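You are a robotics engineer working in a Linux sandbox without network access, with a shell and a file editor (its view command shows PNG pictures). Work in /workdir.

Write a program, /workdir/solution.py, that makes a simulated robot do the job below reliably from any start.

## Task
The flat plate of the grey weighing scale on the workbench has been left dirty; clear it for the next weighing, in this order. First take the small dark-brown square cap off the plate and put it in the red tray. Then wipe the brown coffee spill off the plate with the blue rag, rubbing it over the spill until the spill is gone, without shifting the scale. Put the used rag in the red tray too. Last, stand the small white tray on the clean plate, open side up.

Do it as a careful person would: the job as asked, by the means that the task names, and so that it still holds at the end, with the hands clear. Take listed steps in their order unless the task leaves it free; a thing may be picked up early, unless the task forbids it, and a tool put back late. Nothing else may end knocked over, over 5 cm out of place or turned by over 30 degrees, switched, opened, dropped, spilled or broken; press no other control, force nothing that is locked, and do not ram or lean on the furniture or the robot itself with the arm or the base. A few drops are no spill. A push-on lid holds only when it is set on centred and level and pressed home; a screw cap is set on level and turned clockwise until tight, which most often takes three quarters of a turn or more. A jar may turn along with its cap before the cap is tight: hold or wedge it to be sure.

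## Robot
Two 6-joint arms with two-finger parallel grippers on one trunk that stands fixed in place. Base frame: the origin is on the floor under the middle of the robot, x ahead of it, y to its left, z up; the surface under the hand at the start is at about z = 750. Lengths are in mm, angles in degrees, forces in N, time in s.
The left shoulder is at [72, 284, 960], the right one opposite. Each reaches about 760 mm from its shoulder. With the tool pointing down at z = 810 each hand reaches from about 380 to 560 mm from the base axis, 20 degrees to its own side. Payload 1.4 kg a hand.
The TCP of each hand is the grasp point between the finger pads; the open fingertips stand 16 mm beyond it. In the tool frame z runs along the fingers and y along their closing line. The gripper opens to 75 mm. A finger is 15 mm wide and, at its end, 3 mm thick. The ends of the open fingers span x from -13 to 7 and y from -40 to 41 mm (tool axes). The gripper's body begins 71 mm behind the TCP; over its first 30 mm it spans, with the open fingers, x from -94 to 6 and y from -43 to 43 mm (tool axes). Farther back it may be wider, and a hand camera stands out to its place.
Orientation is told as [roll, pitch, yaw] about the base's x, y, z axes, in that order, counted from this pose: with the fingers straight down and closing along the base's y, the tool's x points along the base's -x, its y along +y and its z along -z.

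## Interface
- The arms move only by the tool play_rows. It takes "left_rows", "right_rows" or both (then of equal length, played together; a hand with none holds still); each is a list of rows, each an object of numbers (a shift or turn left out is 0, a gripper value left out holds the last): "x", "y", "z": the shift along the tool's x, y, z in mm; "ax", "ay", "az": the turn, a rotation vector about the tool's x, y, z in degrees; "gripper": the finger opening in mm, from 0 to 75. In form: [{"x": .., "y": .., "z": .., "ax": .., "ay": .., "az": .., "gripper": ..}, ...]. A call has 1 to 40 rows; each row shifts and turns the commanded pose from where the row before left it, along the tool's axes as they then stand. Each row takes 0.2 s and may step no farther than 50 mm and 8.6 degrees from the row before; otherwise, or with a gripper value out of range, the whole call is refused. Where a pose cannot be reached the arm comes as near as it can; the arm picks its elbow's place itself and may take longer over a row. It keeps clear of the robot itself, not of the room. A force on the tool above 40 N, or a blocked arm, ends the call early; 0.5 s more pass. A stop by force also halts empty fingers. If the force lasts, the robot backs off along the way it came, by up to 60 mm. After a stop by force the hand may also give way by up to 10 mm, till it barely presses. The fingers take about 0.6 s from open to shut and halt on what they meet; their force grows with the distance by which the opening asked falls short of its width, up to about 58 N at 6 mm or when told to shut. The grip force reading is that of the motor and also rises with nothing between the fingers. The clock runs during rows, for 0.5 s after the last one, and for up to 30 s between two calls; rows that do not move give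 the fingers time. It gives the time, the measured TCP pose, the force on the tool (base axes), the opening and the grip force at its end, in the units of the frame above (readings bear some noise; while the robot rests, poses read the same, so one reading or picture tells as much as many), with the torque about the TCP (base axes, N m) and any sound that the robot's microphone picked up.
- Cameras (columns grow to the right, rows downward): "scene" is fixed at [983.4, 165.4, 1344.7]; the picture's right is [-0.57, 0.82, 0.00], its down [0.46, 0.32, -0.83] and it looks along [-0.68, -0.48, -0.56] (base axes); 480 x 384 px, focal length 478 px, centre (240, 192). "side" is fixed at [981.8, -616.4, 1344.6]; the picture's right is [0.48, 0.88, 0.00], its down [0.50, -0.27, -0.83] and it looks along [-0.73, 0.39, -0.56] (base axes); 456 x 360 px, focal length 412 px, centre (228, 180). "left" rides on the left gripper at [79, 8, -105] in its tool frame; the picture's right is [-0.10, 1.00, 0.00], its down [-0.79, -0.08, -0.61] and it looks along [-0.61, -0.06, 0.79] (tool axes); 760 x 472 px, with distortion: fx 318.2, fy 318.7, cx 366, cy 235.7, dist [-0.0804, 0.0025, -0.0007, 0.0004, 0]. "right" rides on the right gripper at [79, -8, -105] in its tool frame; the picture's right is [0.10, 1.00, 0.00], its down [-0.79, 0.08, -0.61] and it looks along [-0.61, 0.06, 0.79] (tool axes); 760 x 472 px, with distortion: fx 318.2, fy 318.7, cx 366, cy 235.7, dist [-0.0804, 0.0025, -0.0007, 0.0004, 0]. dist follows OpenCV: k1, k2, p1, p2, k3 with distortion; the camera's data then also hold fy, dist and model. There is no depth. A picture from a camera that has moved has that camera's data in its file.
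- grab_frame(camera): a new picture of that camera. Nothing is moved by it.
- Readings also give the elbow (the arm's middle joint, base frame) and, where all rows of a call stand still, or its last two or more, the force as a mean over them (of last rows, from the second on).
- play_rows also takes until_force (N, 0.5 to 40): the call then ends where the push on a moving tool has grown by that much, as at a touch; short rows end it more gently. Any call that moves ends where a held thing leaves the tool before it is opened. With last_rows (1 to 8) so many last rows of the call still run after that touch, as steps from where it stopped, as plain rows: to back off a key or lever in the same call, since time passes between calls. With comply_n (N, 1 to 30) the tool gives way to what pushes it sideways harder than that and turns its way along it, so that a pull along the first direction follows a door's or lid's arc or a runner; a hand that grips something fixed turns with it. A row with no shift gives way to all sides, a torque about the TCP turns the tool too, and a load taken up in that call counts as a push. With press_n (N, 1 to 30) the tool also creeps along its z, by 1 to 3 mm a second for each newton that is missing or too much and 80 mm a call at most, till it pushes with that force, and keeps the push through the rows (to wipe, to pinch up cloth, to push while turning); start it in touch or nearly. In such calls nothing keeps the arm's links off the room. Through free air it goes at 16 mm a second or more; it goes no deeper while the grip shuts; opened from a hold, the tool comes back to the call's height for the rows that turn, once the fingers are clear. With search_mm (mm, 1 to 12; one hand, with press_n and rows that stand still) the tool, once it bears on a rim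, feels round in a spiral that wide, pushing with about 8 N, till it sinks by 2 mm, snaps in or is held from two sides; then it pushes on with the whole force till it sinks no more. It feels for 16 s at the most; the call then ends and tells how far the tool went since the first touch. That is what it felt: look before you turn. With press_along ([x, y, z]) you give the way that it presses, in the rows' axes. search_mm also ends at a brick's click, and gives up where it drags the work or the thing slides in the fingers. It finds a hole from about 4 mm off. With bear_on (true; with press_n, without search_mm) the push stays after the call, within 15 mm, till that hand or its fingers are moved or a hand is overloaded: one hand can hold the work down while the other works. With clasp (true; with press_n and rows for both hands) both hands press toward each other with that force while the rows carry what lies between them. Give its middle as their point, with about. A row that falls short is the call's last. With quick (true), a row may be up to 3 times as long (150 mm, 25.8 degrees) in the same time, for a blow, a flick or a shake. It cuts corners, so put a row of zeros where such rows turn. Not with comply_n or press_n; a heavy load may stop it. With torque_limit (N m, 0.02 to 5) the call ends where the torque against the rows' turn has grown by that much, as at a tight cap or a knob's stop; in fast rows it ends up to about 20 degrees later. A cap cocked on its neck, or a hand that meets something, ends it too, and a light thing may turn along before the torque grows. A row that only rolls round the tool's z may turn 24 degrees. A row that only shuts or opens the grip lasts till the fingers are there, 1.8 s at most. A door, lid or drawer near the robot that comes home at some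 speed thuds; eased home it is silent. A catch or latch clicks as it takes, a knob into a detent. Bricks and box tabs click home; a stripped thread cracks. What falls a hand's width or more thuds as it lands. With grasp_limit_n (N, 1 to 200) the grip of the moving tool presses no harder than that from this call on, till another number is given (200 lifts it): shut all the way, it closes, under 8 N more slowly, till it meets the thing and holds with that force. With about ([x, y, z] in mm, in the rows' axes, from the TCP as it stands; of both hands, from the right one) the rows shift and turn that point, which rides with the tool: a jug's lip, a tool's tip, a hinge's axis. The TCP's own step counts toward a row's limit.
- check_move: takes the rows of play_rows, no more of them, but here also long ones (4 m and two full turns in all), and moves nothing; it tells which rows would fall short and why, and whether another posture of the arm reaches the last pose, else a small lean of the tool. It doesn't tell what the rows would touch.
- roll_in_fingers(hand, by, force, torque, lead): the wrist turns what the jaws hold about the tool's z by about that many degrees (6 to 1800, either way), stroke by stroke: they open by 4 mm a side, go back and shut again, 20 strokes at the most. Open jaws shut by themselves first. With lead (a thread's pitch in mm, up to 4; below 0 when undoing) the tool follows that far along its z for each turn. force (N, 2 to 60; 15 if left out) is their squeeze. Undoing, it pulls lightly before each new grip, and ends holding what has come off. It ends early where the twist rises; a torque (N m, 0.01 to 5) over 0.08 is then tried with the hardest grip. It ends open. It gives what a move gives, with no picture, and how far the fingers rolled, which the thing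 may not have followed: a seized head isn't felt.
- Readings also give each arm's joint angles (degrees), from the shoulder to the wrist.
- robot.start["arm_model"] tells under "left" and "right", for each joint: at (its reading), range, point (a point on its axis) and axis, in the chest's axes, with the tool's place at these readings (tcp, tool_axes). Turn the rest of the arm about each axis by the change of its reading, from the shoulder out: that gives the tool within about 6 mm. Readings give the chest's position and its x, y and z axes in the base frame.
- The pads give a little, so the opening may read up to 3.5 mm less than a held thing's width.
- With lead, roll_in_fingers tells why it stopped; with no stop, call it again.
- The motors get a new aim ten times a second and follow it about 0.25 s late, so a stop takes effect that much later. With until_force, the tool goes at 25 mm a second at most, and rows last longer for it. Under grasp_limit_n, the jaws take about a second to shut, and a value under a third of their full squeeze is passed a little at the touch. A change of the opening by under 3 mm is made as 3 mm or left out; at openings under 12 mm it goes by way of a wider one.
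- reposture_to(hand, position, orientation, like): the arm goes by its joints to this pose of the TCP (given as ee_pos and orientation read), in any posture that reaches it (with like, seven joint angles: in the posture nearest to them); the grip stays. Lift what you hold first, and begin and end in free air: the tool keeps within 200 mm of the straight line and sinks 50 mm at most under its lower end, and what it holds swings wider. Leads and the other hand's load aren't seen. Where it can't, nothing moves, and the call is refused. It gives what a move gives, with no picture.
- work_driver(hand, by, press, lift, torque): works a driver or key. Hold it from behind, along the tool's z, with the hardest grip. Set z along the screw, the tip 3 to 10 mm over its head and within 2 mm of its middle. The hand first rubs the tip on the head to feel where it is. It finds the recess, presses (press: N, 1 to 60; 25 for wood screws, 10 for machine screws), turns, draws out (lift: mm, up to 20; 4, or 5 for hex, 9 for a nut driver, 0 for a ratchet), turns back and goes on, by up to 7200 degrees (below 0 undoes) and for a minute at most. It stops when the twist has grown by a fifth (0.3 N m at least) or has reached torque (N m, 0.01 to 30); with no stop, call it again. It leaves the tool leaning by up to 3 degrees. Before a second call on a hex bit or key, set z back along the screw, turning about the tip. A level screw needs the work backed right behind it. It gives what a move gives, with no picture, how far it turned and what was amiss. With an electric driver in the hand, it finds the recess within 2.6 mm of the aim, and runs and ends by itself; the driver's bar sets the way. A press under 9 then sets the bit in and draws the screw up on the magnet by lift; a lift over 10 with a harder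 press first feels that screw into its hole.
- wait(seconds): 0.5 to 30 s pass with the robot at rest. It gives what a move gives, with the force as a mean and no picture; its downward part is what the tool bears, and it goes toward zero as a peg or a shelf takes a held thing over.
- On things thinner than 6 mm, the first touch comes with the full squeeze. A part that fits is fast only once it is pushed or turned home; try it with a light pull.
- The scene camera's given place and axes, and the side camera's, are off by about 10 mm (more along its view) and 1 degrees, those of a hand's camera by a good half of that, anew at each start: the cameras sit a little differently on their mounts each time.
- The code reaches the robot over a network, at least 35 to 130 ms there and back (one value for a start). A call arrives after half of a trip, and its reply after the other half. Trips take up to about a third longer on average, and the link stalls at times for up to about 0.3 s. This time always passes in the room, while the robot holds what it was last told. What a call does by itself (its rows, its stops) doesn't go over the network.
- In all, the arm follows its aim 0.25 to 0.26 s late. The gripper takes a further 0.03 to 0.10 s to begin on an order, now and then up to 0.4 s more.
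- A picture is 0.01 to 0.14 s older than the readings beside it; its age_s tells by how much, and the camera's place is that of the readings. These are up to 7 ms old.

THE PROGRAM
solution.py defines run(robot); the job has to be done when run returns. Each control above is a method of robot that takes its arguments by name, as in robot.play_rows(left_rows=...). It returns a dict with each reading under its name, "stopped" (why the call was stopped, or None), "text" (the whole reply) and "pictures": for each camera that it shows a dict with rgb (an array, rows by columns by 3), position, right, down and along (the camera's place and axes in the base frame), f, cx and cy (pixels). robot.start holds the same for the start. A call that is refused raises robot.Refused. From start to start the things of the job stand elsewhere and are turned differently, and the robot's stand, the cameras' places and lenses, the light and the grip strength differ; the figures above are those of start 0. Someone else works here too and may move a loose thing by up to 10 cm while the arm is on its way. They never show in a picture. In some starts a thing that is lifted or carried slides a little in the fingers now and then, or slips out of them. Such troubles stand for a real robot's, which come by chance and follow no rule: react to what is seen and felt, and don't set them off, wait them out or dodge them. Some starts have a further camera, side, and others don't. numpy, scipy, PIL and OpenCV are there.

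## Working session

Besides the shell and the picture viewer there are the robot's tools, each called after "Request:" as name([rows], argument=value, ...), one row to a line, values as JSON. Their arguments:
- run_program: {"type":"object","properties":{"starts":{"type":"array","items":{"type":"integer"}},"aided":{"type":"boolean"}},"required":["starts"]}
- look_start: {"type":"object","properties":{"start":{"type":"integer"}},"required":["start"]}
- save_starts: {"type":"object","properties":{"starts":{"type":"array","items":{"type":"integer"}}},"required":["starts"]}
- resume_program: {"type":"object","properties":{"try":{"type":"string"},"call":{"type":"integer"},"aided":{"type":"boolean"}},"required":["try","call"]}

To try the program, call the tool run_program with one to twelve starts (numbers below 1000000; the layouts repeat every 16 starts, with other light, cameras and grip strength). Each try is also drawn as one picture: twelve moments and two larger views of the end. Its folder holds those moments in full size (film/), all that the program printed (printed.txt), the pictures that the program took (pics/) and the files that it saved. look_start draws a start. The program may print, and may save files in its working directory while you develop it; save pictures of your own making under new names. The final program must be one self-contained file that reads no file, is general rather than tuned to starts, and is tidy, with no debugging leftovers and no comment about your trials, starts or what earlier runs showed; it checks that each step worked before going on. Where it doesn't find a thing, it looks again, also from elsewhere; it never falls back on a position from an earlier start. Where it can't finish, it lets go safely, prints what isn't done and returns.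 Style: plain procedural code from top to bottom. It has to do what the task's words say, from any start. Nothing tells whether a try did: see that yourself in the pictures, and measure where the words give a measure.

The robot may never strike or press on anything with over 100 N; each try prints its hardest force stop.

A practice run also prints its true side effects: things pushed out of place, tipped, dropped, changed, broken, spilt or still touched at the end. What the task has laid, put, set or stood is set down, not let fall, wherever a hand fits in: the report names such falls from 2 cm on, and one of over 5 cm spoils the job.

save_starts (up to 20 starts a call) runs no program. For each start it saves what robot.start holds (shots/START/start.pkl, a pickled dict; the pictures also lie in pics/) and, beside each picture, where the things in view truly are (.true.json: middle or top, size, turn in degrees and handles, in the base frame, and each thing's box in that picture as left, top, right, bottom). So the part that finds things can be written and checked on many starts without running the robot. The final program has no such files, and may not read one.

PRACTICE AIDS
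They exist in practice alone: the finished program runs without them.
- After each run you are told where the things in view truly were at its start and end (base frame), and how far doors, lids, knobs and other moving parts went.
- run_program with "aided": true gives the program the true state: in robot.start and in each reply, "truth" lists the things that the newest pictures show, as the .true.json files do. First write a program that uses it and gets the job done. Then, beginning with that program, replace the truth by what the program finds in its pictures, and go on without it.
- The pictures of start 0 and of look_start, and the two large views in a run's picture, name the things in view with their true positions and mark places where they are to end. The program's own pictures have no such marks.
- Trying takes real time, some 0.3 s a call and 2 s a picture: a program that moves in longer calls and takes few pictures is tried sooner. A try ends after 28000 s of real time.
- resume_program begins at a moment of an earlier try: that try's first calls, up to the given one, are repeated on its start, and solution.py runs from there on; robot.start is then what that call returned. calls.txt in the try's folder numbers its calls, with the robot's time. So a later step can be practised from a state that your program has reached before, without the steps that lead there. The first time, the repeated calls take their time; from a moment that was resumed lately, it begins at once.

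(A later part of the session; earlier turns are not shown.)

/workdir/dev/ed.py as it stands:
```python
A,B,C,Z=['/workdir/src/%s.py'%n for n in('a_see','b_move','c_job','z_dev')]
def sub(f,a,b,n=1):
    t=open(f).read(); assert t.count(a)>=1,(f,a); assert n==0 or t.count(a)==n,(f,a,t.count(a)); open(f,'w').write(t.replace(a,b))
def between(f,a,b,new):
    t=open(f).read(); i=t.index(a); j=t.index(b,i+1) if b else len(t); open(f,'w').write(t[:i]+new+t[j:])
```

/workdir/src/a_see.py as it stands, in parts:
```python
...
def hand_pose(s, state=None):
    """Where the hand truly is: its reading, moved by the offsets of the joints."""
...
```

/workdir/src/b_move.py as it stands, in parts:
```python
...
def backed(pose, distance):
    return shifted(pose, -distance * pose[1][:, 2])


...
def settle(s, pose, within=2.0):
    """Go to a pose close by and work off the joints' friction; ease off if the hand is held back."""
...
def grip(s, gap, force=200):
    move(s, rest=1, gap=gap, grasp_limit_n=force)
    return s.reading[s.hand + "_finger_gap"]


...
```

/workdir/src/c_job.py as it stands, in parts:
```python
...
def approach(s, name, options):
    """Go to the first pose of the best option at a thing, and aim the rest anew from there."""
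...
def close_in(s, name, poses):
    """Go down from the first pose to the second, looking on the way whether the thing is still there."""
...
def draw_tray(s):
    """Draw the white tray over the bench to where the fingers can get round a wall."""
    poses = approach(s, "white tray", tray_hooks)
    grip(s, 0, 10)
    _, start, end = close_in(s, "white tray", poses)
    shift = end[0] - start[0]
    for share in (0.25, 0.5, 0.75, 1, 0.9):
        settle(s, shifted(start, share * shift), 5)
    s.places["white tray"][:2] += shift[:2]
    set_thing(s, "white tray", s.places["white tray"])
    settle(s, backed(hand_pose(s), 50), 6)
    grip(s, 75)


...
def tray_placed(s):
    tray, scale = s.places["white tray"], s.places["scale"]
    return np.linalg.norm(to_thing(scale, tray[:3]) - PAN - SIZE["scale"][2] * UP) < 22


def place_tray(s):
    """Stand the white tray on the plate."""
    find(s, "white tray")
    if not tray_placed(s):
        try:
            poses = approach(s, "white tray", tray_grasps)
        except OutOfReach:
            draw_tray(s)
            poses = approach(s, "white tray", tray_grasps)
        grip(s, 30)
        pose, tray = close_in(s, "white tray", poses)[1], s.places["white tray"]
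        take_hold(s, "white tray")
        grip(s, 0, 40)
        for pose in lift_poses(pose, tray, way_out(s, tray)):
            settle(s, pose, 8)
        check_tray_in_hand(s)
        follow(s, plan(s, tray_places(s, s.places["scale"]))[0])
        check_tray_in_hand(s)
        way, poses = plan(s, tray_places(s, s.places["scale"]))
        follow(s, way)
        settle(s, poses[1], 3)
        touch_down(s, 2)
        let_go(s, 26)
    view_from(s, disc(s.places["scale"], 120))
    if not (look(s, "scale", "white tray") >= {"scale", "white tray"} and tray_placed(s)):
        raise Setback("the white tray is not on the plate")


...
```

```bash
cd /workdir && sed -n 1,330p src/a_see.py
```

```text
"""Clear the scale: cap into the red tray, wipe the spill, rag into the red tray, white tray onto the plate.

One arm does the job.  Its hand camera matches outlines of known size, which gives the places of the
things and the offsets of the arm's soft joints at once.  Every grasp is aimed anew from close by, and
every step is checked in a picture.  Lengths are in mm, angles in degrees, in the base frame.
"""
import re
from types import SimpleNamespace

import cv2
import numpy as np
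from scipy.ndimage import gaussian_filter1d
from scipy.optimize import least_squares
from scipy.spatial.transform import Rotation

BENCH = 750.0
PLATE = BENCH + 18
PAN = np.array([0.0, 18.0, 0.0])
UP = np.array([0.0, 0.0, 1.0])
DOWN = np.diag([-1.0, 1.0, -1.0])
BEAM = np.array([[-70.0, -430.0, 797.0], [170.0, 430.0, 865.0]])  # the robot's own cross beam
BULK = np.array([(-94, -43, -71), (-94, 43, -71), (6, -52, -71), (6, 52, -71), (100, -22, -90), (100, 22, -90),
                 (-45, -45, -190), (-45, 45, -190)], float)  # corners of gripper, camera and wrist, in tool axes
FINGER = np.array([(x, y, z) for z, back, thick in ((16, -13, 3), (6, -20, 5), (-4, -28, 8), (-14, -35, 11),
                                                    (-24, -43, 15), (-34, -50, 17), (-44, -58, 20))
                   for x, y in ((7, 0), (7, thick), (-3, thick), (back, 0), (back, 3))], float)
RAG_HEIGHT = BENCH + 145  # a rag that hangs from the hand at this height clears the trays
TRIES = 6

# Length, width and height.  A thing's pose is x, y, z of its foot, two tilts and its yaw.
SIZE = {"scale": (170, 220, 18), "red tray": (150, 110, 35), "white tray": (125, 80, 20),
        "cap": (31, 27, 26), "rag": (157, 157, 2), "spill": (50, 50, 0)}
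SYMMETRY = {"scale": 360, "red tray": 180, "white tray": 180, "cap": 90, "rag": 90, "spill": 1}

# Lower and upper bounds on brightness, log(red / green) and log(blue / green), and how soft they are.
COLOURS = {"grey": ((-1.2, -0.07, -0.07), (9, 0.05, 0.06), (0.3, 0.04, 0.04)),
           "white": ((-0.6, -0.04, -0.11), (9, 0.07, 0.03), (0.3, 0.04, 0.04)),
           "green": ((-1.2, -0.16, -0.15), (9, -0.045, -0.04), (0.3, 0.04, 0.04)),
           "blue": ((-1.7, -0.36, 0.04), (9, -0.105, 0.23), (0.3, 0.04, 0.04)),
           "brown": ((-9, 0.2, -0.9), (-0.5, 0.55, -0.2), (0.3, 0.1, 0.1)),
           "red": ((-9, 0.5, -0.3), (9, 9, 0.25), (0.3, 0.2, 0.2)),
           "maroon": ((-9, 0.09, 0.015), (9, 0.48, 0.3), (0.3, 0.06, 0.06))}

# The estimate: offsets of the joints, turn and shift of the camera on its mount, poses of things, shift of the arm.
JOINTS, MOUNT_TURN, MOUNT_SHIFT = slice(0, 7), slice(7, 10), slice(10, 13)
SLOT = {"scale": slice(13, 19), "red tray": slice(19, 25), "white tray": slice(25, 31)}
ARM_SHIFT = slice(31, 34)


class Setback(Exception):
    """An attempt went wrong; it may be tried again."""


class OutOfReach(Setback):
    """The arm has no way to a place."""


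# ---------------------------------------------------------------- geometry

def turn(vector):
    return cv2.Rodrigues(np.radians(np.array(vector, float)))[0]


def turn_vector(axes):
    return Rotation.from_matrix(axes).as_rotvec(degrees=True)


def wrap(angle, period=360.0):
    return (angle + period / 2) % period - period / 2


def bearing(vector):
    return np.degrees(np.arctan2(vector[1], vector[0]))


def heading(angle):
    return np.array([np.cos(np.radians(angle)), np.sin(np.radians(angle)), 0.0])


def thing_axes(pose):
    return turn([pose[3], pose[4], 0]) @ turn([0, 0, pose[5]])


def to_base(pose, points):
    return np.asarray(points) @ thing_axes(pose).T + pose[:3]


def to_thing(pose, points):
    return (np.asarray(points) - pose[:3]) @ thing_axes(pose)


def inside(name, pose, points, margin=0.0):
    """Whether the points lie over the thing, at least the margin within its outline."""
    return np.all(np.abs(to_thing(pose, points)[..., :2]) < np.array(SIZE[name][:2]) / 2 - margin, axis=-1)


def under_beam(points):
    return np.all((points[:, :2] > BEAM[0, :2]) & (points[:, :2] < BEAM[1, :2]), axis=1)


def outline(length, width, radius, step, middle=(0, 0)):
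    """Points round a rounded rectangle, and their outward normals."""
    points, normals = [], []
    for quarter in range(4):
        out, along = heading(90 * quarter), heading(90 * quarter + 90)
        depth, half = np.array((length, width) if quarter % 2 == 0 else (width, length)) / 2 - radius
        straight, bent = round(2 * half / step), round(np.pi / 2 * radius / step)
        for k in range(straight):
            points.append((depth + radius) * out + half * ((2 * k + 1) / straight - 1) * along)
            normals.append(out)
        for k in range(bent):
            normals.append(heading(90 * (quarter + (k + 0.5) / bent)))
            points.append(depth * out + half * along + radius * normals[-1])
    return np.array(points) + [*middle, 0], np.array(normals)


def patch(length, width, count, middle=(0, 0)):
    """Points over a rectangle; they have no normals."""
    steps = np.linspace(-0.5, 0.5, count)
    points = np.array([[middle[0] + length * a, middle[1] + width * b, 0] for a in steps for b in steps])
    return points, 0 * points


# What is seen in the plane of each thing's top.
MARKS = {
    "scale": [("step", *outline(170, 220, 20, 10)), ("green", *outline(60, 24, 0, 6, (0, -86))),
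              ("dark", *outline(18, 18, 9, 3.5, (55, -86))), ("grey", *patch(130, 150, 3, (0, 20)))],
    "red tray": [("red rim", *outline(147, 107, 11, 8)), ("red", *patch(130, 90, 5))],
    "white tray": [("white rim", *outline(122.5, 77.5, 11, 6)), ("white", *patch(95, 50, 4))],
    "cap": [("step", *outline(31, 27, 0, 5)), ("maroon", *outline(31, 27, 0, 5)), ("maroon", *patch(23, 19, 5))],
    "rag": [("blue", *outline(157, 157, 0, 16)), ("blue", *patch(135, 135, 6))],
    "spill": [("brown", *patch(20, 20, 4)), ("grey", outline(80, 80, 40, 16)[0], np.zeros((16, 3)))],
}


# ---------------------------------------------------------------- pictures

def colour_planes(rgb):
    """Brightness, log(red / green) and log(blue / green) of a picture."""
    log = np.log(cv2.GaussianBlur(rgb.astype(np.float32), (0, 0), 0.7) + 10)
    return np.dstack([log.mean(axis=2), log[..., 0] - log[..., 1], log[..., 2] - log[..., 1]])


def bench_colour(planes):
    """The colour that a picture gives to the bright, nearly grey bench."""
    grey = planes[(planes[..., 0] < 5.55) & (np.abs(planes[..., 1:]).max(axis=2) < 0.25)]
    return np.median(grey[grey[:, 0] >= np.percentile(grey[:, 0], 85)], axis=0)


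def make_view(picture, tint=None):
    """A picture in colours counted from the bench's, with its camera.  Hidden pixels are NaN."""
    planes = colour_planes(picture["rgb"])
    bench = bench_colour(planes)
    if tint is not None:
        bench[1:] = tint
    planes -= bench
    planes[[0, -1]] = planes[:, [0, -1]] = np.nan
    axes = np.array([picture["right"], picture["down"], picture["along"]], float).T
    told = np.array(picture["position"], float), Rotation.from_matrix(axes).as_matrix()
    return SimpleNamespace(picture=picture, planes=planes, tint=bench[1:], told=told, eye=told)


def project(view, points):
    local = (points - view.eye[0]) @ view.eye[1]
    flat = local[..., :2] / np.maximum(local[..., 2:], 1e-3)
    squared = np.minimum((flat ** 2).sum(axis=-1, keepdims=True), 3.5)
    lens = view.picture
    k1, k2 = lens.get("dist", (0, 0))[:2]
    return flat * (1 + k1 * squared + k2 * squared ** 2) * [lens["f"], lens.get("fy", lens["f"])] + [lens["cx"], lens["cy"]]


def sample(view, points):
    """The colours at a two-dimensional array of points; NaN where they are hidden, also behind the beam."""
    pixels = np.clip(project(view, points), -9, 9999).astype(np.float32)
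    colours = cv2.remap(view.planes, pixels, None, cv2.INTER_LINEAR, borderMode=cv2.BORDER_REPLICATE)
    low, high = ((corner - view.eye[0]) / (points - view.eye[0] + 1e-6) for corner in BEAM + [[-6], [6]])
    enter, leave = np.minimum(low, high).max(axis=-1), np.maximum(low, high).min(axis=-1)
    colours[np.maximum(enter, 0) < np.minimum(leave, 1)] = np.nan
    return colours


def hide(view, points, border):
    """Blank out the hull of some points."""
    hull = cv2.convexHull(np.clip(project(view, points), -3000, 3000).astype(np.int32))
    mask = cv2.fillConvexPoly(np.zeros(view.planes.shape[:2], np.uint8), hull, 1)
    view.planes[cv2.dilate(mask, np.ones((2 * border + 1,) * 2)) > 0] = np.nan


def grid(middle, span, step, z):
    steps = np.arange(-round(span / step), round(span / step) + 1) * step
    x, y = np.meshgrid(middle[0] + steps, middle[1] + steps)
    return np.dstack([x, y, np.full_like(x, z)])


def likeness(colour, planes):
    """From 0 to 1, how well the pixels match a colour."""
    low, high, soft = np.float32(COLOURS[colour])
    return np.clip((np.minimum(planes - low, high - planes) / soft).min(axis=-1) + 0.5, 0, 1)


def edge_strength(kind, facing, deep, inner, on, outer, far):
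    """How clearly five samples across an outline show an edge of that kind; from 1 on it is clear.

    A step has to be sharp, unlike a shadow; where the side wall faces the camera, it is darker than the top."""
    if kind == "step":
        across, before, after = (np.linalg.norm(change, axis=-1) for change in (inner - outer, deep - inner, outer - far))
        return (np.where(facing, (inner - outer)[..., 0], across) - 0.8 * (before + after)) / 0.1
    if kind == "dark":
        return (outer - inner)[..., 0] / 0.2
    if kind == "white rim":
        return (2 * on - inner - outer)[..., 0] / 0.16
    if kind == "red rim":
        return (2 * on - inner - outer) @ np.float32([1, 1.3, 0]) / 0.2
    return 1.5 * (likeness(kind, inner) - likeness(kind, outer)) + 0 * on[..., 0]


def search(view, name, middle, span, foot, yaws, step):
    """Slide and turn a thing's marks over the picture.  Gives the best score (at most 1) and its pose."""
    margin = int(np.hypot(*SIZE[name][:2]) / 2 / step) + 2
    points = grid(middle, (round(span / step) + margin) * step, step, foot + SIZE[name][2])
    size = len(points) - 2 * margin
    on = sample(view, points)
    across = max(2.5, step, 1.5 * np.linalg.norm(points[margin, margin] - view.eye[0]) / view.picture["f"])
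    near, far = ([cv2.warpAffine(on, np.c_[np.eye(2), -distance / step * heading(22.5 * k)[:2]], on.shape[:2],
                                 borderMode=cv2.BORDER_REPLICATE) for k in range(16)] for distance in (across, 2 * across))
    layers = []
    for kind, marks, normals in MARKS[name]:
        if normals.any():
            edges = [edge_strength(kind, (view.eye[0] - points) @ heading(22.5 * k) > 0,
                                   far[k - 8], near[k - 8], on, near[k], far[k]) for k in range(16)]
            maps = [np.clip(edges[k] - np.clip(edges[k - 4], 0, None), 0, 1) for k in range(16)]
            maps = [(np.nan_to_num(m), np.isfinite(m)) for m in maps]
            maps = [(cv2.dilate(m, np.ones((3, 3))) * 1.5 + m * 0.5 - 0.8) * seen / 1.2 for m, seen in maps]
        else:
            maps = [np.nan_to_num(2 * likeness(kind, on) - 1.5) * 2] * 16
        layers.append((marks, np.degrees(np.arctan2(normals[:, 1], normals[:, 0])), maps))
    count = sum(len(marks) for marks, _, _ in layers)
    astray = np.linalg.norm(grid((0, 0), span, step, 0), axis=2).astype(np.float32) / span
    best_score, best_pose = -np.inf, None
    for yaw in yaws:
        total = -0.03 * count * astray
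        for marks, angles, maps in layers:
            shifts = np.rint(marks @ turn([0, 0, yaw]).T / step).astype(int) + margin
            for (x, y, _), k in zip(shifts, np.rint((angles + yaw) / 22.5).astype(int) % 16):
                total += maps[k][y:y + size, x:x + size]
        row, column = np.unravel_index(total.argmax(), total.shape)
        if total[row, column] > best_score:
            best_score = total[row, column]
            best_pose = np.array([*points[row + margin, column + margin, :2], foot, 0, 0, yaw], float)
    return best_score / count, best_pose


def match_edges(view, name, pose, reach):
    """Look across a thing's outlines for the nearest edges, so many third-widths of the probe each way."""
    found = []
    for kind, marks, normals in MARKS[name]:
        if not normals.any():
            continue
        marks = marks + SIZE[name][2] * UP
        points, out = to_base(pose, marks), normals @ thing_axes(pose).T
        probe = np.maximum(2.2, 1.6 * np.linalg.norm(points - view.eye[0], axis=1) / view.picture["f"])
        steps = np.arange(-reach - 6, reach + 7)
        line = points[:, None] + (steps * probe[:, None] / 3)[..., None] * out[:, None]
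        planes = sample(view, line)
        facing = ((view.eye[0] - points) * out).sum(axis=1, keepdims=True) > 0
        strength = edge_strength(kind, facing, *(planes[:, k:k + 2 * reach + 1] for k in range(0, 13, 3)))
        seen = np.isfinite(strength[:, reach - 2:reach + 3]).all(axis=1)
        strength = gaussian_filter1d(np.nan_to_num(strength), 1.3, axis=1)
        best = np.argmax(np.arcsinh(strength) * np.exp(-0.5 * (steps[6:-6] / reach) ** 2), axis=1)
        rows = np.arange(len(best))
        good = seen & (strength[rows, best] > 0.35) & (best > 0) & (best < 2 * reach)
        found.append((marks, normals, (line[rows, best + 6] - view.eye[0]) @ view.eye[1], probe, seen, good))
    return SimpleNamespace(**dict(zip(("marks", "normals", "rays", "probe", "seen", "good"),
                                      map(np.concatenate, zip(*found)))))


def edge_misfit(edges, eye, pose):
    """How far the matched edges lie from the outlines, in units of their uncertainty."""
    origin, rays = to_thing(pose, eye[0]), edges.rays @ eye[1].T @ thing_axes(pose)
    hits = origin + rays * ((edges.marks[:, 2] - origin[2]) / rays[:, 2])[:, None]
    return (((hits - edges.marks) * edges.normals).sum(axis=1) / (0.45 * edges.probe))[edges.good]


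def find_fingertips(rgb, hand):
    """The pixels of the two open fingertips, each as a dark wedge with a blunt end, and how clear they are."""
    light = np.log(cv2.GaussianBlur(rgb.astype(np.float32), (0, 0), 0.7).mean(axis=2) + 40)
    wedge = np.array([(-3 - 0.05 * k, k, -1, 0) for k in range(2, 30, 3)]
                     + [(3 + 0.78 * k, k, 0.79, -0.61) for k in range(1, 23, 2)]
                     + [(k, 0, 0, -1) for k in np.linspace(-2, 2, 6)])
    tips, scores = [], []
    for side in (-1, 1):
        middle = np.array([366 + 85 * side, 200])
        axes = turn([0, 0, 5.6 if hand == "right" else -5.6])[:2, :2] * [side, 1]
        total = 0
        for point, normal in zip(wedge[:, :2], wedge[:, 2:]):
            outer, inner = (cv2.getRectSubPix(light, (91, 91), (middle + axes @ (point + d * normal)).tolist())
                            for d in (1.5, -1.5))
            total = total + np.tanh((outer - inner) / 0.6) / len(wedge)
        total = cv2.resize(total, None, fx=4, fy=4, interpolation=cv2.INTER_CUBIC)
        _, score, _, peak = cv2.minMaxLoc(total)
        tips.append(middle + (np.array(peak) + 0.5) / 4 - 45.5)
        scores.append(score)
    return np.array(tips), min(scores)


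# ---------------------------------------------------------------- the estimate of arm and things

def read_pose(s):
    axes = Rotation.from_euler("xyz", s.reading[s.hand + "_orientation"], degrees=True).as_matrix() @ DOWN
    return np.array(s.reading[s.hand + "_ee_pos"], float), axes


def arm_chain(s, angles):
    """The rigid motion of the hand from the model's posture to these joint angles."""
    shift, axes = np.array(s.reading["chest position"], float), np.eye(3)
    for axis, point, at, angle in zip(s.arm["axis"], s.arm["point"], s.arm["at"], angles):
        joint = turn(np.multiply(axis, angle - at))
        shift, axes = shift + axes @ (point - joint @ point), axes @ joint
    return shift, axes


def hand_pose(s, state=None):
    """Where the hand truly is: its reading, moved by the offsets of the joints."""
    angles, state = np.array(s.reading[s.hand + "_joint angles"], float), s.state if state is None else state
    shift, axes = arm_chain(s, angles)
    true_shift, true_axes = arm_chain(s, angles + state[JOINTS])
    position, tool = read_pose(s)
    error = true_axes @ axes.T
    return true_shift + error @ (position - shift) + state[ARM_SHIFT], error @ tool
```

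```bash
cd /workdir && sed -n 330,640p src/a_see.py; cat dev/resume.py dev/build.py dev/brief.sh
```

```text
def camera_pose(s, view, state):
    """Where the hand camera truly is."""
    (read_position, read_axes), (position, axes) = read_pose(s), hand_pose(s, state)
    mount = axes @ turn(state[MOUNT_TURN]) @ read_axes.T
    return position + axes @ state[MOUNT_SHIFT] + mount @ (view.told[0] - read_position), mount @ view.told[1]


def update(s, guess, misfit):
    """The state and covariance that best fit both the estimate so far and a new measurement."""
    weight = np.linalg.inv(np.linalg.cholesky(s.covariance))
    fit = least_squares(lambda x: np.r_[np.arcsinh(misfit(guess + x)), weight @ (guess + x - s.state)],
                        np.zeros(len(guess)), method="lm", max_nfev=400)
    return guess + fit.x, np.linalg.inv(fit.jac.T @ fit.jac)


def loosen(s, part, spread):
    s.covariance[part, part] += np.diag(np.square(spread))


def hide_fingers(s, view):
    position, axes = hand_pose(s)
    half = s.reading[s.hand + "_finger_gap"] / 2
    finger = np.array([(7, 0, 17), (7, 3, 17), (-13, 0, 16), (-35, 0, -60), (7, 0, -71), (7, 22, -71), (7, 20, -45)])
    for side in (-1, 1):
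        hide(view, ((finger + [0, half, 0]) * [1, side, 1]) @ axes.T + position, 4)
    body = np.array([(x, y, z) for x in (-20, 8) for y in (-62, 62) for z in (-65, -110)])
    hide(view, body @ axes.T + position, 4)


def hide_held_rag(s):
    """A used rag is not blue all over, so blank out all the room in which it hangs."""
    if s.held == "rag":
        position, axes = hand_pose(s)
        strip = np.array([(x, y, 16) for x in (-50, 55) for y in (-40, 40)]) @ axes.T + position
        hide(s.view, np.r_[strip, strip - 100 * UP], 0)


def fit_things(s, view, guess, names):
    """Refine camera and things together.  Gives state, covariance and the share of each outline that fits."""
    for reach in (9, 6, 4):
        edges = {name: match_edges(view, name, guess[SLOT[name]], reach) for name in names}

        def misfit(state):
            eye = camera_pose(s, view, state)
            return np.concatenate([edge_misfit(edges[name], eye, state[SLOT[name]]) for name in names]
                                  + [(hand_pose(s, state)[0] - read_pose(s)[0]) / 20])

        guess, covariance = update(s, guess, misfit)
        view.eye = camera_pose(s, view, guess)
    fitting = {name: np.sum(np.abs(edge_misfit(edges[name], view.eye, guess[SLOT[name]])) < 1) for name in names}
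    return guess, covariance, {name: (fitting[name] / len(e.seen), e.seen.mean()) for name, e in edges.items()}


def start_estimate(s, hand):
    """Begin with an arm: its hand may be tilted by several degrees, but lies near its reading."""
    s.hand, s.arm = hand, s.robot.start["arm_model"][hand]
    (position, s.commanded), s.angles = read_pose(s), np.array(s.reading[hand + "_joint angles"], float)
    s.places, s.tint, s.held, s.load = {}, None, None, None
    s.state = np.zeros(34)
    s.covariance = np.diag(np.square([2, 3, 0.01, 4, 5, 3, 2.5] + [0.6] * 3 + [7] * 3 + [1] * 18 + [25] * 3))
    s.state, s.covariance = update(s, s.state, lambda state: (hand_pose(s, state)[0] - position) / 7)


def set_thing(s, name, pose, level=True):
    """Start afresh with a thing's pose; its height and tilt are left open unless it stands level."""
    part = SLOT[name]
    s.state[part] = pose
    s.covariance[part, :] = s.covariance[:, part] = 0
    loosen(s, part, [60, 60, 0.3, 0.2, 0.2, 20] if level else [60, 60, 10, 8, 8, 20])


def take_view(s):
    """A new picture from the working hand, with the rag and what is held blanked out.

    The joints' offsets drift as the joints turn."""
    angles = np.array(s.reading[s.hand + "_joint angles"], float)
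    loosen(s, JOINTS, np.minimum(0.1 + 0.1 * np.sqrt(np.abs(angles - s.angles)), 0.6))
    s.angles = angles
    view = s.view = make_view(s.robot.grab_frame(camera=s.hand)["pictures"][s.hand], s.tint)
    view.eye, (position, axes) = camera_pose(s, view, s.state), hand_pose(s)
    view.mount = (view.eye[0] - position) @ axes, axes.T @ view.eye[1]
    hide_fingers(s, view)
    view.with_loose = view.planes.copy()
    if s.load is not None:
        hide(view, s.load @ axes.T + position, 6)
    blue = (np.nan_to_num(likeness("blue", view.planes)) > 0.5).astype(np.uint8)
    view.planes[cv2.dilate(cv2.erode(blue, np.ones((7, 7))), np.ones((13, 13))) > 0] = np.nan
    return view


def seat_camera(s, view, rgb):
    """Learn how the camera sits on the hand from where it sees the open fingertips."""
    pixels, score = find_fingertips(rgb, s.hand)

    def misfit(state):
        position, axes = hand_pose(s, state)
        view.eye = camera_pose(s, view, state)
        return (project(view, np.array([(6, -39, 15.5), (6, 39, 15.5)]) @ axes.T + position) - pixels).ravel() / 1.5

    if score > 0.5:
        s.state, s.covariance = update(s, s.state, misfit)
    return score > 0.5


def lock_on(s, spot):
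    """Find the red tray near a spot while the hand's true tilt is still unknown by several degrees."""
    name, view, trials, fits = "red tray", s.view, [], []
    for pitch in np.arange(-9, 10, 3):
        for roll in np.arange(-6, 7, 3):
            guess = s.state.copy()
            guess[MOUNT_TURN] += [roll, pitch, 0]
            view.eye = camera_pose(s, view, guess)
            score, guess[SLOT[name]] = search(view, name, spot, 180, BENCH, np.arange(0, 180, 6), 4)
            trials.append((score, guess))
    for score, guess in sorted(trials, key=lambda trial: -trial[0])[:4]:
        set_thing(s, name, guess[SLOT[name]])
        view.eye = camera_pose(s, view, guess)
        fits.append(fit_things(s, view, guess, [name]))
        note("lock", score, guess[MOUNT_TURN], guess[SLOT[name]], "%.2f/%.2f" % fits[-1][2][name], fits[-1][0][:7])  #DEV
    state, covariance, shares = max(fits, key=lambda fit: np.dot(fit[2][name], (3, -2)))
    fitting, seen = shares[name]
    if fitting > max(0.55, 0.85 * seen):
        s.state, s.covariance, s.tint = state, covariance, view.tint
        s.places[name] = state[SLOT[name]].copy()
    return fitting, state[SLOT[name]][:3]


def visible_share(view, points):
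    return np.isfinite(sample(view, points[None])[0, :, 0]).mean()


def marks_of(name, pose):
    return to_base(pose, np.concatenate([marks for _, marks, _ in MARKS[name]]) + SIZE[name][2] * UP)


def ground(s, points, margin=0.0):
    """The height of the bench, the scale or the trays under some points."""
    height = np.full(len(points), BENCH)
    for name in SLOT.keys() & s.places.keys():
        pose = s.places[name]
        over = inside(name, pose, points, -margin)
        if name != "scale":
            height[over] = np.maximum(height[over], pose[2] + 3)
            over &= ~inside(name, pose, points, margin + 3)
        height[over] = np.maximum(height[over], pose[2] + SIZE[name][2])
    return height


def uncertainty(s, view, name):
    """By how much the camera may well see a thing off its estimated place."""
    def seen_at(state):
        position, axes = camera_pose(s, view, state)
        return (state[SLOT[name]][:3] - position) @ axes

    return np.linalg.norm([seen_at(s.state + step) for step in np.linalg.cholesky(s.covariance).T] - seen_at(s.state))


def search_thing(s, view, name, wanted):
    """Where the picture shows the scale or a tray, and whether that is a new place; None if it doesn't."""
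    last, score, best = s.places.get(name), -1, None
    if last is not None:
        span = np.clip(2.5 * uncertainty(s, view, name), 20, 50)
        score, pose = search(view, name, last, span, last[2], last[5] + np.arange(-6, 7, 2), 2)
        pose[3:5] = last[3:5]
        seen = visible_share(view, marks_of(name, last))
        if seen >= 0.15 and score >= (0 if name == "scale" else 0.3 * seen):
            best = pose, False
    if wanted:
        middle, span, least = (s.middle, 340, 0.45) if last is None else (last, 150, 0.45)
        if name == "scale":
            spill_score, spill = search(view, "spill", middle, span, PLATE, [0], 3)
            middle, span = (spill, 70) if spill_score > 0.45 else (middle, span)
            least = 0.17 if last is None or spill_score > 0.45 else 0.36
        for foot in (BENCH, PLATE) if name == "white tray" else (BENCH,):
            wide_score, pose = search(view, name, middle, span, foot, np.arange(0, SYMMETRY[name], 3), 2.5)
            seen, uncovered = visible_share(view, marks_of(name, pose)), 1 - under_beam(marks_of(name, pose)).mean()
            needed, possible = max(least, 0.4 * seen), True
            if name == "white tray":
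                needed = min(needed, max(0.2, 0.65 * seen, 0.55 * uncovered))
                possible = inside("scale", s.places["scale"], pose[:3]) == (foot == PLATE)
            note("   wide", name, round(float(wide_score), 2), round(needed, 2), pose)  #DEV
            if possible and wide_score > max(needed, score + 0.1):
                score, best = wide_score - 0.1, (pose, True)
    note("   search", name, round(float(score), 2), best)  #DEV
    return best


def look(s, *wanted):
    """Take a picture and bring the estimate up to date.  Gives the names of the things that it shows."""
    view = take_view(s)
    dev_keep(s, wanted)  #DEV
    for name in s.places.keys() & {"red tray", "white tray"}:
        loosen(s, SLOT[name], [3, 3, 0, 0, 0, 1.5])
    found = {name: search_thing(s, view, name, name in wanted) for name in SLOT if name != s.held}
    found = {name: result for name, result in found.items() if result}
    before = s.state, s.covariance
    while found:
        s.state, s.covariance = before[0].copy(), before[1].copy()
        guess = s.state.copy()
        for name, (pose, new) in found.items():
            guess[SLOT[name]] = pose
            if new:
                set_thing(s, name, pose, name != "white tray" or stands_level(s, pose))
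        view.eye = camera_pose(s, view, guess)
        state, covariance, shares = fit_things(s, view, guess, found)
        note("   fit", {n: "%.2f/%.2f" % v for n, v in shares.items()})  #DEV
        doubtful = [name for name, (fitting, seen) in shares.items() if fitting < max(0.12, 0.5 * seen)]
        if not doubtful:
            s.state, s.covariance, s.shares = state, covariance, shares
            s.places.update({name: state[SLOT[name]].copy() for name in SLOT if name in found or name in s.places})
            break
        del found[min(doubtful, key=lambda name: shares[name][0])]
    else:
        s.state, s.covariance = before
    view.eye = camera_pose(s, view, s.state)
    dev_look(s, found)  #DEV
    return set(found)


def stands_level(s, pose):
    """Whether the white tray is wholly on the scale or wholly off it."""
    on_scale = inside("scale", s.places["scale"], to_base(pose, outline(105, 60, 0, 15)[0]))
    return on_scale.all() or not on_scale.any()


def see_cap(s):
    """The cap's pose in the newest picture, on whatever it stands; None if it isn't there.

    Its sides look like its top, so its outline is matched a little lower down."""
    middle, best_score, best = s.places.get("cap", s.guesses.get("cap", s.places["scale"])), 0.2, None
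    for foot in (PLATE, BENCH + 2):
        score, pose = search(s.view, "cap", middle, 200, foot - 5, np.arange(0, 180, 15), 2)
        note("   cap", round(float(score), 2), pose)  #DEV
        below = ground(s, pose[None, :3])[0]
        if abs(below - foot) < 9 and score > best_score:
            best_score, best = score, search(s.view, "cap", pose, 8, below - 5, np.arange(0, 180, 4), 0.75)[1]
            best[2] = below
    return best


def largest_patch(mask):
    count, labels, stats, _ = cv2.connectedComponentsWithStats(mask.astype(np.uint8))
    return labels == (1 + np.argmax(stats[1:, cv2.CC_STAT_AREA]) if count > 1 else -1)


def full_view(s):
    """The newest picture with the rag and what is held left in."""
    return SimpleNamespace(**{**vars(s.view), "planes": s.view.with_loose})


def blue_patch(s, middle, span, z):
    """The points of the largest blue patch that the newest picture shows at a height."""
    points = grid(middle, span, 2, z)
    colours = sample(full_view(s), points)
    return points[largest_patch(cv2.GaussianBlur(np.nan_to_num(likeness("blue", colours)), (0, 0), 1.5) > 0.5)]


def see_rag(s):
    """The rag's pose in the newest picture, flat or crumpled; None if it isn't there."""
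    last = s.places.get("rag")
    blue = blue_patch(s, *((s.guesses.get("rag", s.middle), 300) if last is None else (last, 230)), BENCH + 10)
    if len(blue) < 400:
        return None
    score, pose = search(full_view(s), "rag", blue.mean(axis=0), 80, BENCH, np.arange(0, 90, 3), 2)
    seen = visible_share(full_view(s), marks_of("rag", pose))
    note("   rag", len(blue), round(float(score), 2), round(seen, 2), pose)  #DEV
    if score > max(0.25 if last is None else 0.12, 0.45 * seen):
        return pose
    if last is not None and np.sum(np.linalg.norm(blue[:, :2] - last[:2], axis=1) < 25) > 200:
        return last
    along = np.linalg.svd(blue - blue.mean(axis=0), full_matrices=False)[2][0]
    return np.r_[blue.mean(axis=0)[:2], ground(s, blue.mean(axis=0)[None])[0], 0, 0, bearing(along)]


def locate(s, name):
    """Look for a thing from where the hand is.  Gives its pose, or None."""
    if name in SLOT:
        return s.places[name] if name in look(s, name) else None
    look(s)
    pose = see_cap(s) if name == "cap" else see_rag(s)
    if pose is not None:
        s.places[name] = pose
    dev_thing(s, name, pose)  #DEV
    return pose


def see_brown(s, points):
    """How much browner than the plate a square grid of its points is; NaN where they can't be judged."""
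    points = to_base(s.places["scale"], points)
    colours = sample(s.view, points)
    glare = cv2.remap(s.view.picture["rgb"], project(s.view, points).astype(np.float32), None, cv2.INTER_LINEAR)
    seen = np.isfinite(colours[..., 0]) & (glare.max(axis=2) < 245)
    if seen.mean() < 0.15:
        return np.full(seen.shape, np.nan)
    brown = colours[..., 1] - colours[..., 2]
    brown = np.where(seen, np.clip(brown - np.median(brown[seen]), -0.1, 0.1), 0)
    dev_spill(s, cv2.GaussianBlur(brown, (0, 0), 2.5), seen)  #DEV
    return np.where(seen, cv2.GaussianBlur(brown, (0, 0), 2.5), np.nan)
"""python3 dev/resume.py RUN K FIRST_STEP [extra.py]: a dev build that goes on from the state kept at look K (resume at call K)."""
import sys,pickle,base64,subprocess
subprocess.run(['python3','/workdir/dev/build.py'])
d=pickle.load(open(f'/workdir/runs/{sys.argv[1]}/k{int(sys.argv[2]):03d}.pkl','rb'))[0]
d.setdefault('bumps',[])
src=open('/workdir/solution.py').read()
a='    s.guesses = first_guesses(robot)\n'
src=src.replace(a,f'    import pickle, base64\n    vars(s).update(pickle.loads(base64.b64decode({base64.b64encode(pickle.dumps(d))!r})))\n    _D.calls = {int(sys.argv[2])}\n    look(s)\n')
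src=src.replace('enumerate(steps):',f'list(enumerate(steps))[{sys.argv[3]}:]:')
if len(sys.argv)>4: src+=open(sys.argv[4]).read()
open('/workdir/solution.py','w').write(src)
import sys,re
src=''.join(open(f'/workdir/src/{n}.py').read() for n in ('a_see','b_move','c_job'))
if 'final' in sys.argv: src=''.join(l for l in src.splitlines(True) if '#DEV' not in l)
else: src+=open('/workdir/src/z_dev.py').read()
compile(src,'solution.py','exec');open('/workdir/solution.py','w').write(src);print(len(src.splitlines()),'lines')
#!/bin/bash
# short form of a run's log
grep -v "search\|option\|check \|wide\|   fit \|   cap \|^lock\|\] look\|^       scale\|^       red tray\|^       white" /workdir/runs/$1/log.txt | sed 's/ tilt .*//; s/\[ */[/g; s/  */ /g' | cut -c1-${2:-150}
```

```bash
cd /workdir && python3 - <<'E'
import sys; sys.path.insert(0,'dev')
from ed import *
sub(C,'''    poses = approach(s, "white tray", tray_hooks)
    grip(s, 0, 10)
    _, start, end = close_in(s, "white tray", poses)
''','''    grip(s, 0, 10)
    _, start, end = close_in(s, "white tray", approach(s, "white tray", tray_hooks))
''')
sub(C,'''    settle(s, backed(hand_pose(s), 50), 6)
    grip(s, 75)
''','''    settle(s, backed(hand_pose(s), 50), 6)
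    grip(s, 30)
''')
sub(C,'''    if not tray_placed(s):
        try:
''','''    if not tray_placed(s):
        grip(s, 30)
        try:
''')
sub(C,'''            poses = approach(s, "white tray", tray_grasps)
        grip(s, 30)
''','''            poses = approach(s, "white tray", tray_grasps)
''')
E
python3 dev/resume.py 024_start97 168 3; ls runs | tail -8
```

```text
1515 lines
024_start50
024_start65
024_start97
024_start98
025_start97
026_start28
027_start97
028_start97
```

Request:
resume_program(try="024_start97", call=168, aided=true)

```text
start 97: the program ran to its end; ended at 416 s after 414 calls; force stops 1, the hardest at 52 N; side effects: board was pushed out of place; wand bag was pushed out of place; board is still touched; picture: runs/029_start97/film.png
truly, at the start (base frame, mm): square bottle cap middle [205.0, 300.0, 781.0], turned 61.0 degrees; reject tray middle [247.0, 124.0, 767.0], turned -48.0 degrees; cleaning rag middle [375.0, 245.0, 751.0], its own corners [[261.0, 242.0, 751.0], [374.0, 134.0, 751.0], [485.0, 245.0, 753.0], [371.0, 354.0, 751.0]], 100% lying open; weighing tray middle [55.0, 501.0, 760.0], turned -7.0 degrees; kitchen scale pan top [204.0, 345.0, 768.0], turned -45.0 degrees; kitchen scale middle [191.0, 332.0, 759.0], turned -45.0 degrees; kitchen scale tare button middle [169.0, 233.0, 769.0], slid to -0.0 (shut 0.0, open 2.0); middle press air lever middle [145.0, 614.0, 794.0], turned to 0.0 degrees (shut 90.0, open 0.0); right press trigger middle [583.0, 192.0, 785.0], slid to -0.0 (shut 0.0, open 3.0); wand stem middle [483.0, 574.0, 763.0], turned 20.0 degrees; wand stem middle [458.0, 616.0, 763.0], turned -68.0 degrees; parts tray middle [488.0, 615.0, 762.0], turned -48.0 degrees
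truly, at the end (base frame, mm): square bottle cap middle [223.0, 99.0, 767.0], turned 138.0 degrees; reject tray middle [247.0, 124.0, 767.0], turned -48.0 degrees; cleaning rag middle [248.0, 127.0, 772.0], its own corners [[223.0, 124.0, 755.0], [236.0, 83.0, 755.0], [298.0, 94.0, 755.0], [241.0, 178.0, 755.0]], 30% lying open; weighing tray middle [10.0, 414.0, 760.0], turned -4.0 degrees; kitchen scale pan top [204.0, 345.0, 768.0], turned -45.0 degrees; middle press air lever middle [145.0, 614.0, 794.0], turned to 0.0 degrees (shut 90.0, open 0.0); kitchen scale middle [191.0, 332.0, 759.0], turned -45.0 degrees; kitchen scale tare button middle [169.0, 233.0, 769.0], slid to -0.0 (shut 0.0, open 2.0); staking pin middle [-283.0, 723.0, 796.0], slid to -0.0 (shut 0.0, open 6.0); cardboard sheet middle [-166.0, 907.0, 878.0], turned -50.0 degrees
truly, parts that move: kitchen scale tare button slides from 0 (shut) to 2 (open) mm: -0 at the start, -0 to -0 on the way, -0 at the end; middle press air lever turns from 90 (shut) to 0 (open) degrees: 0 at the start, 0 to 0 on the way, 0 at the end; right press trigger slides from 0 (shut) to 3 (open) mm: -0 at the start, -0 to -0 on the way, -0 at the end; middle press trigger slides from 0 (shut) to 3 (open) mm: -0 at the start, -0 to -0 on the way, -0 at the end; staking pin slides from 0 (shut) to 6 (open) mm: -0 at the start, -0 to -0 on the way, -0 at the end
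Setback while trying to stand the white tray on the plate: no way to reach the place
Setback while trying to stand the white tray on the plate: no way to reach the place
Setback while trying to stand the white tray on the plate: stopped in row 3 (left hand): the arm was blocked (forearm on something outside); the commanded pose is now the measured one
While drawing back: stopped in row 3 (left hand): the force on the tool passed its limit at 52 N (the readings are from after the stop); the commanded pose is now the measured one
Setback while trying to stand the white tray on the plate: stopped in row 1 (left hand): the arm was blocked (forearm on something outside); the commanded pose is now the measured one
Setback while trying to stand the white tray on the plate: the arm cannot get any farther
Not done: stand the white tray on the plate
```

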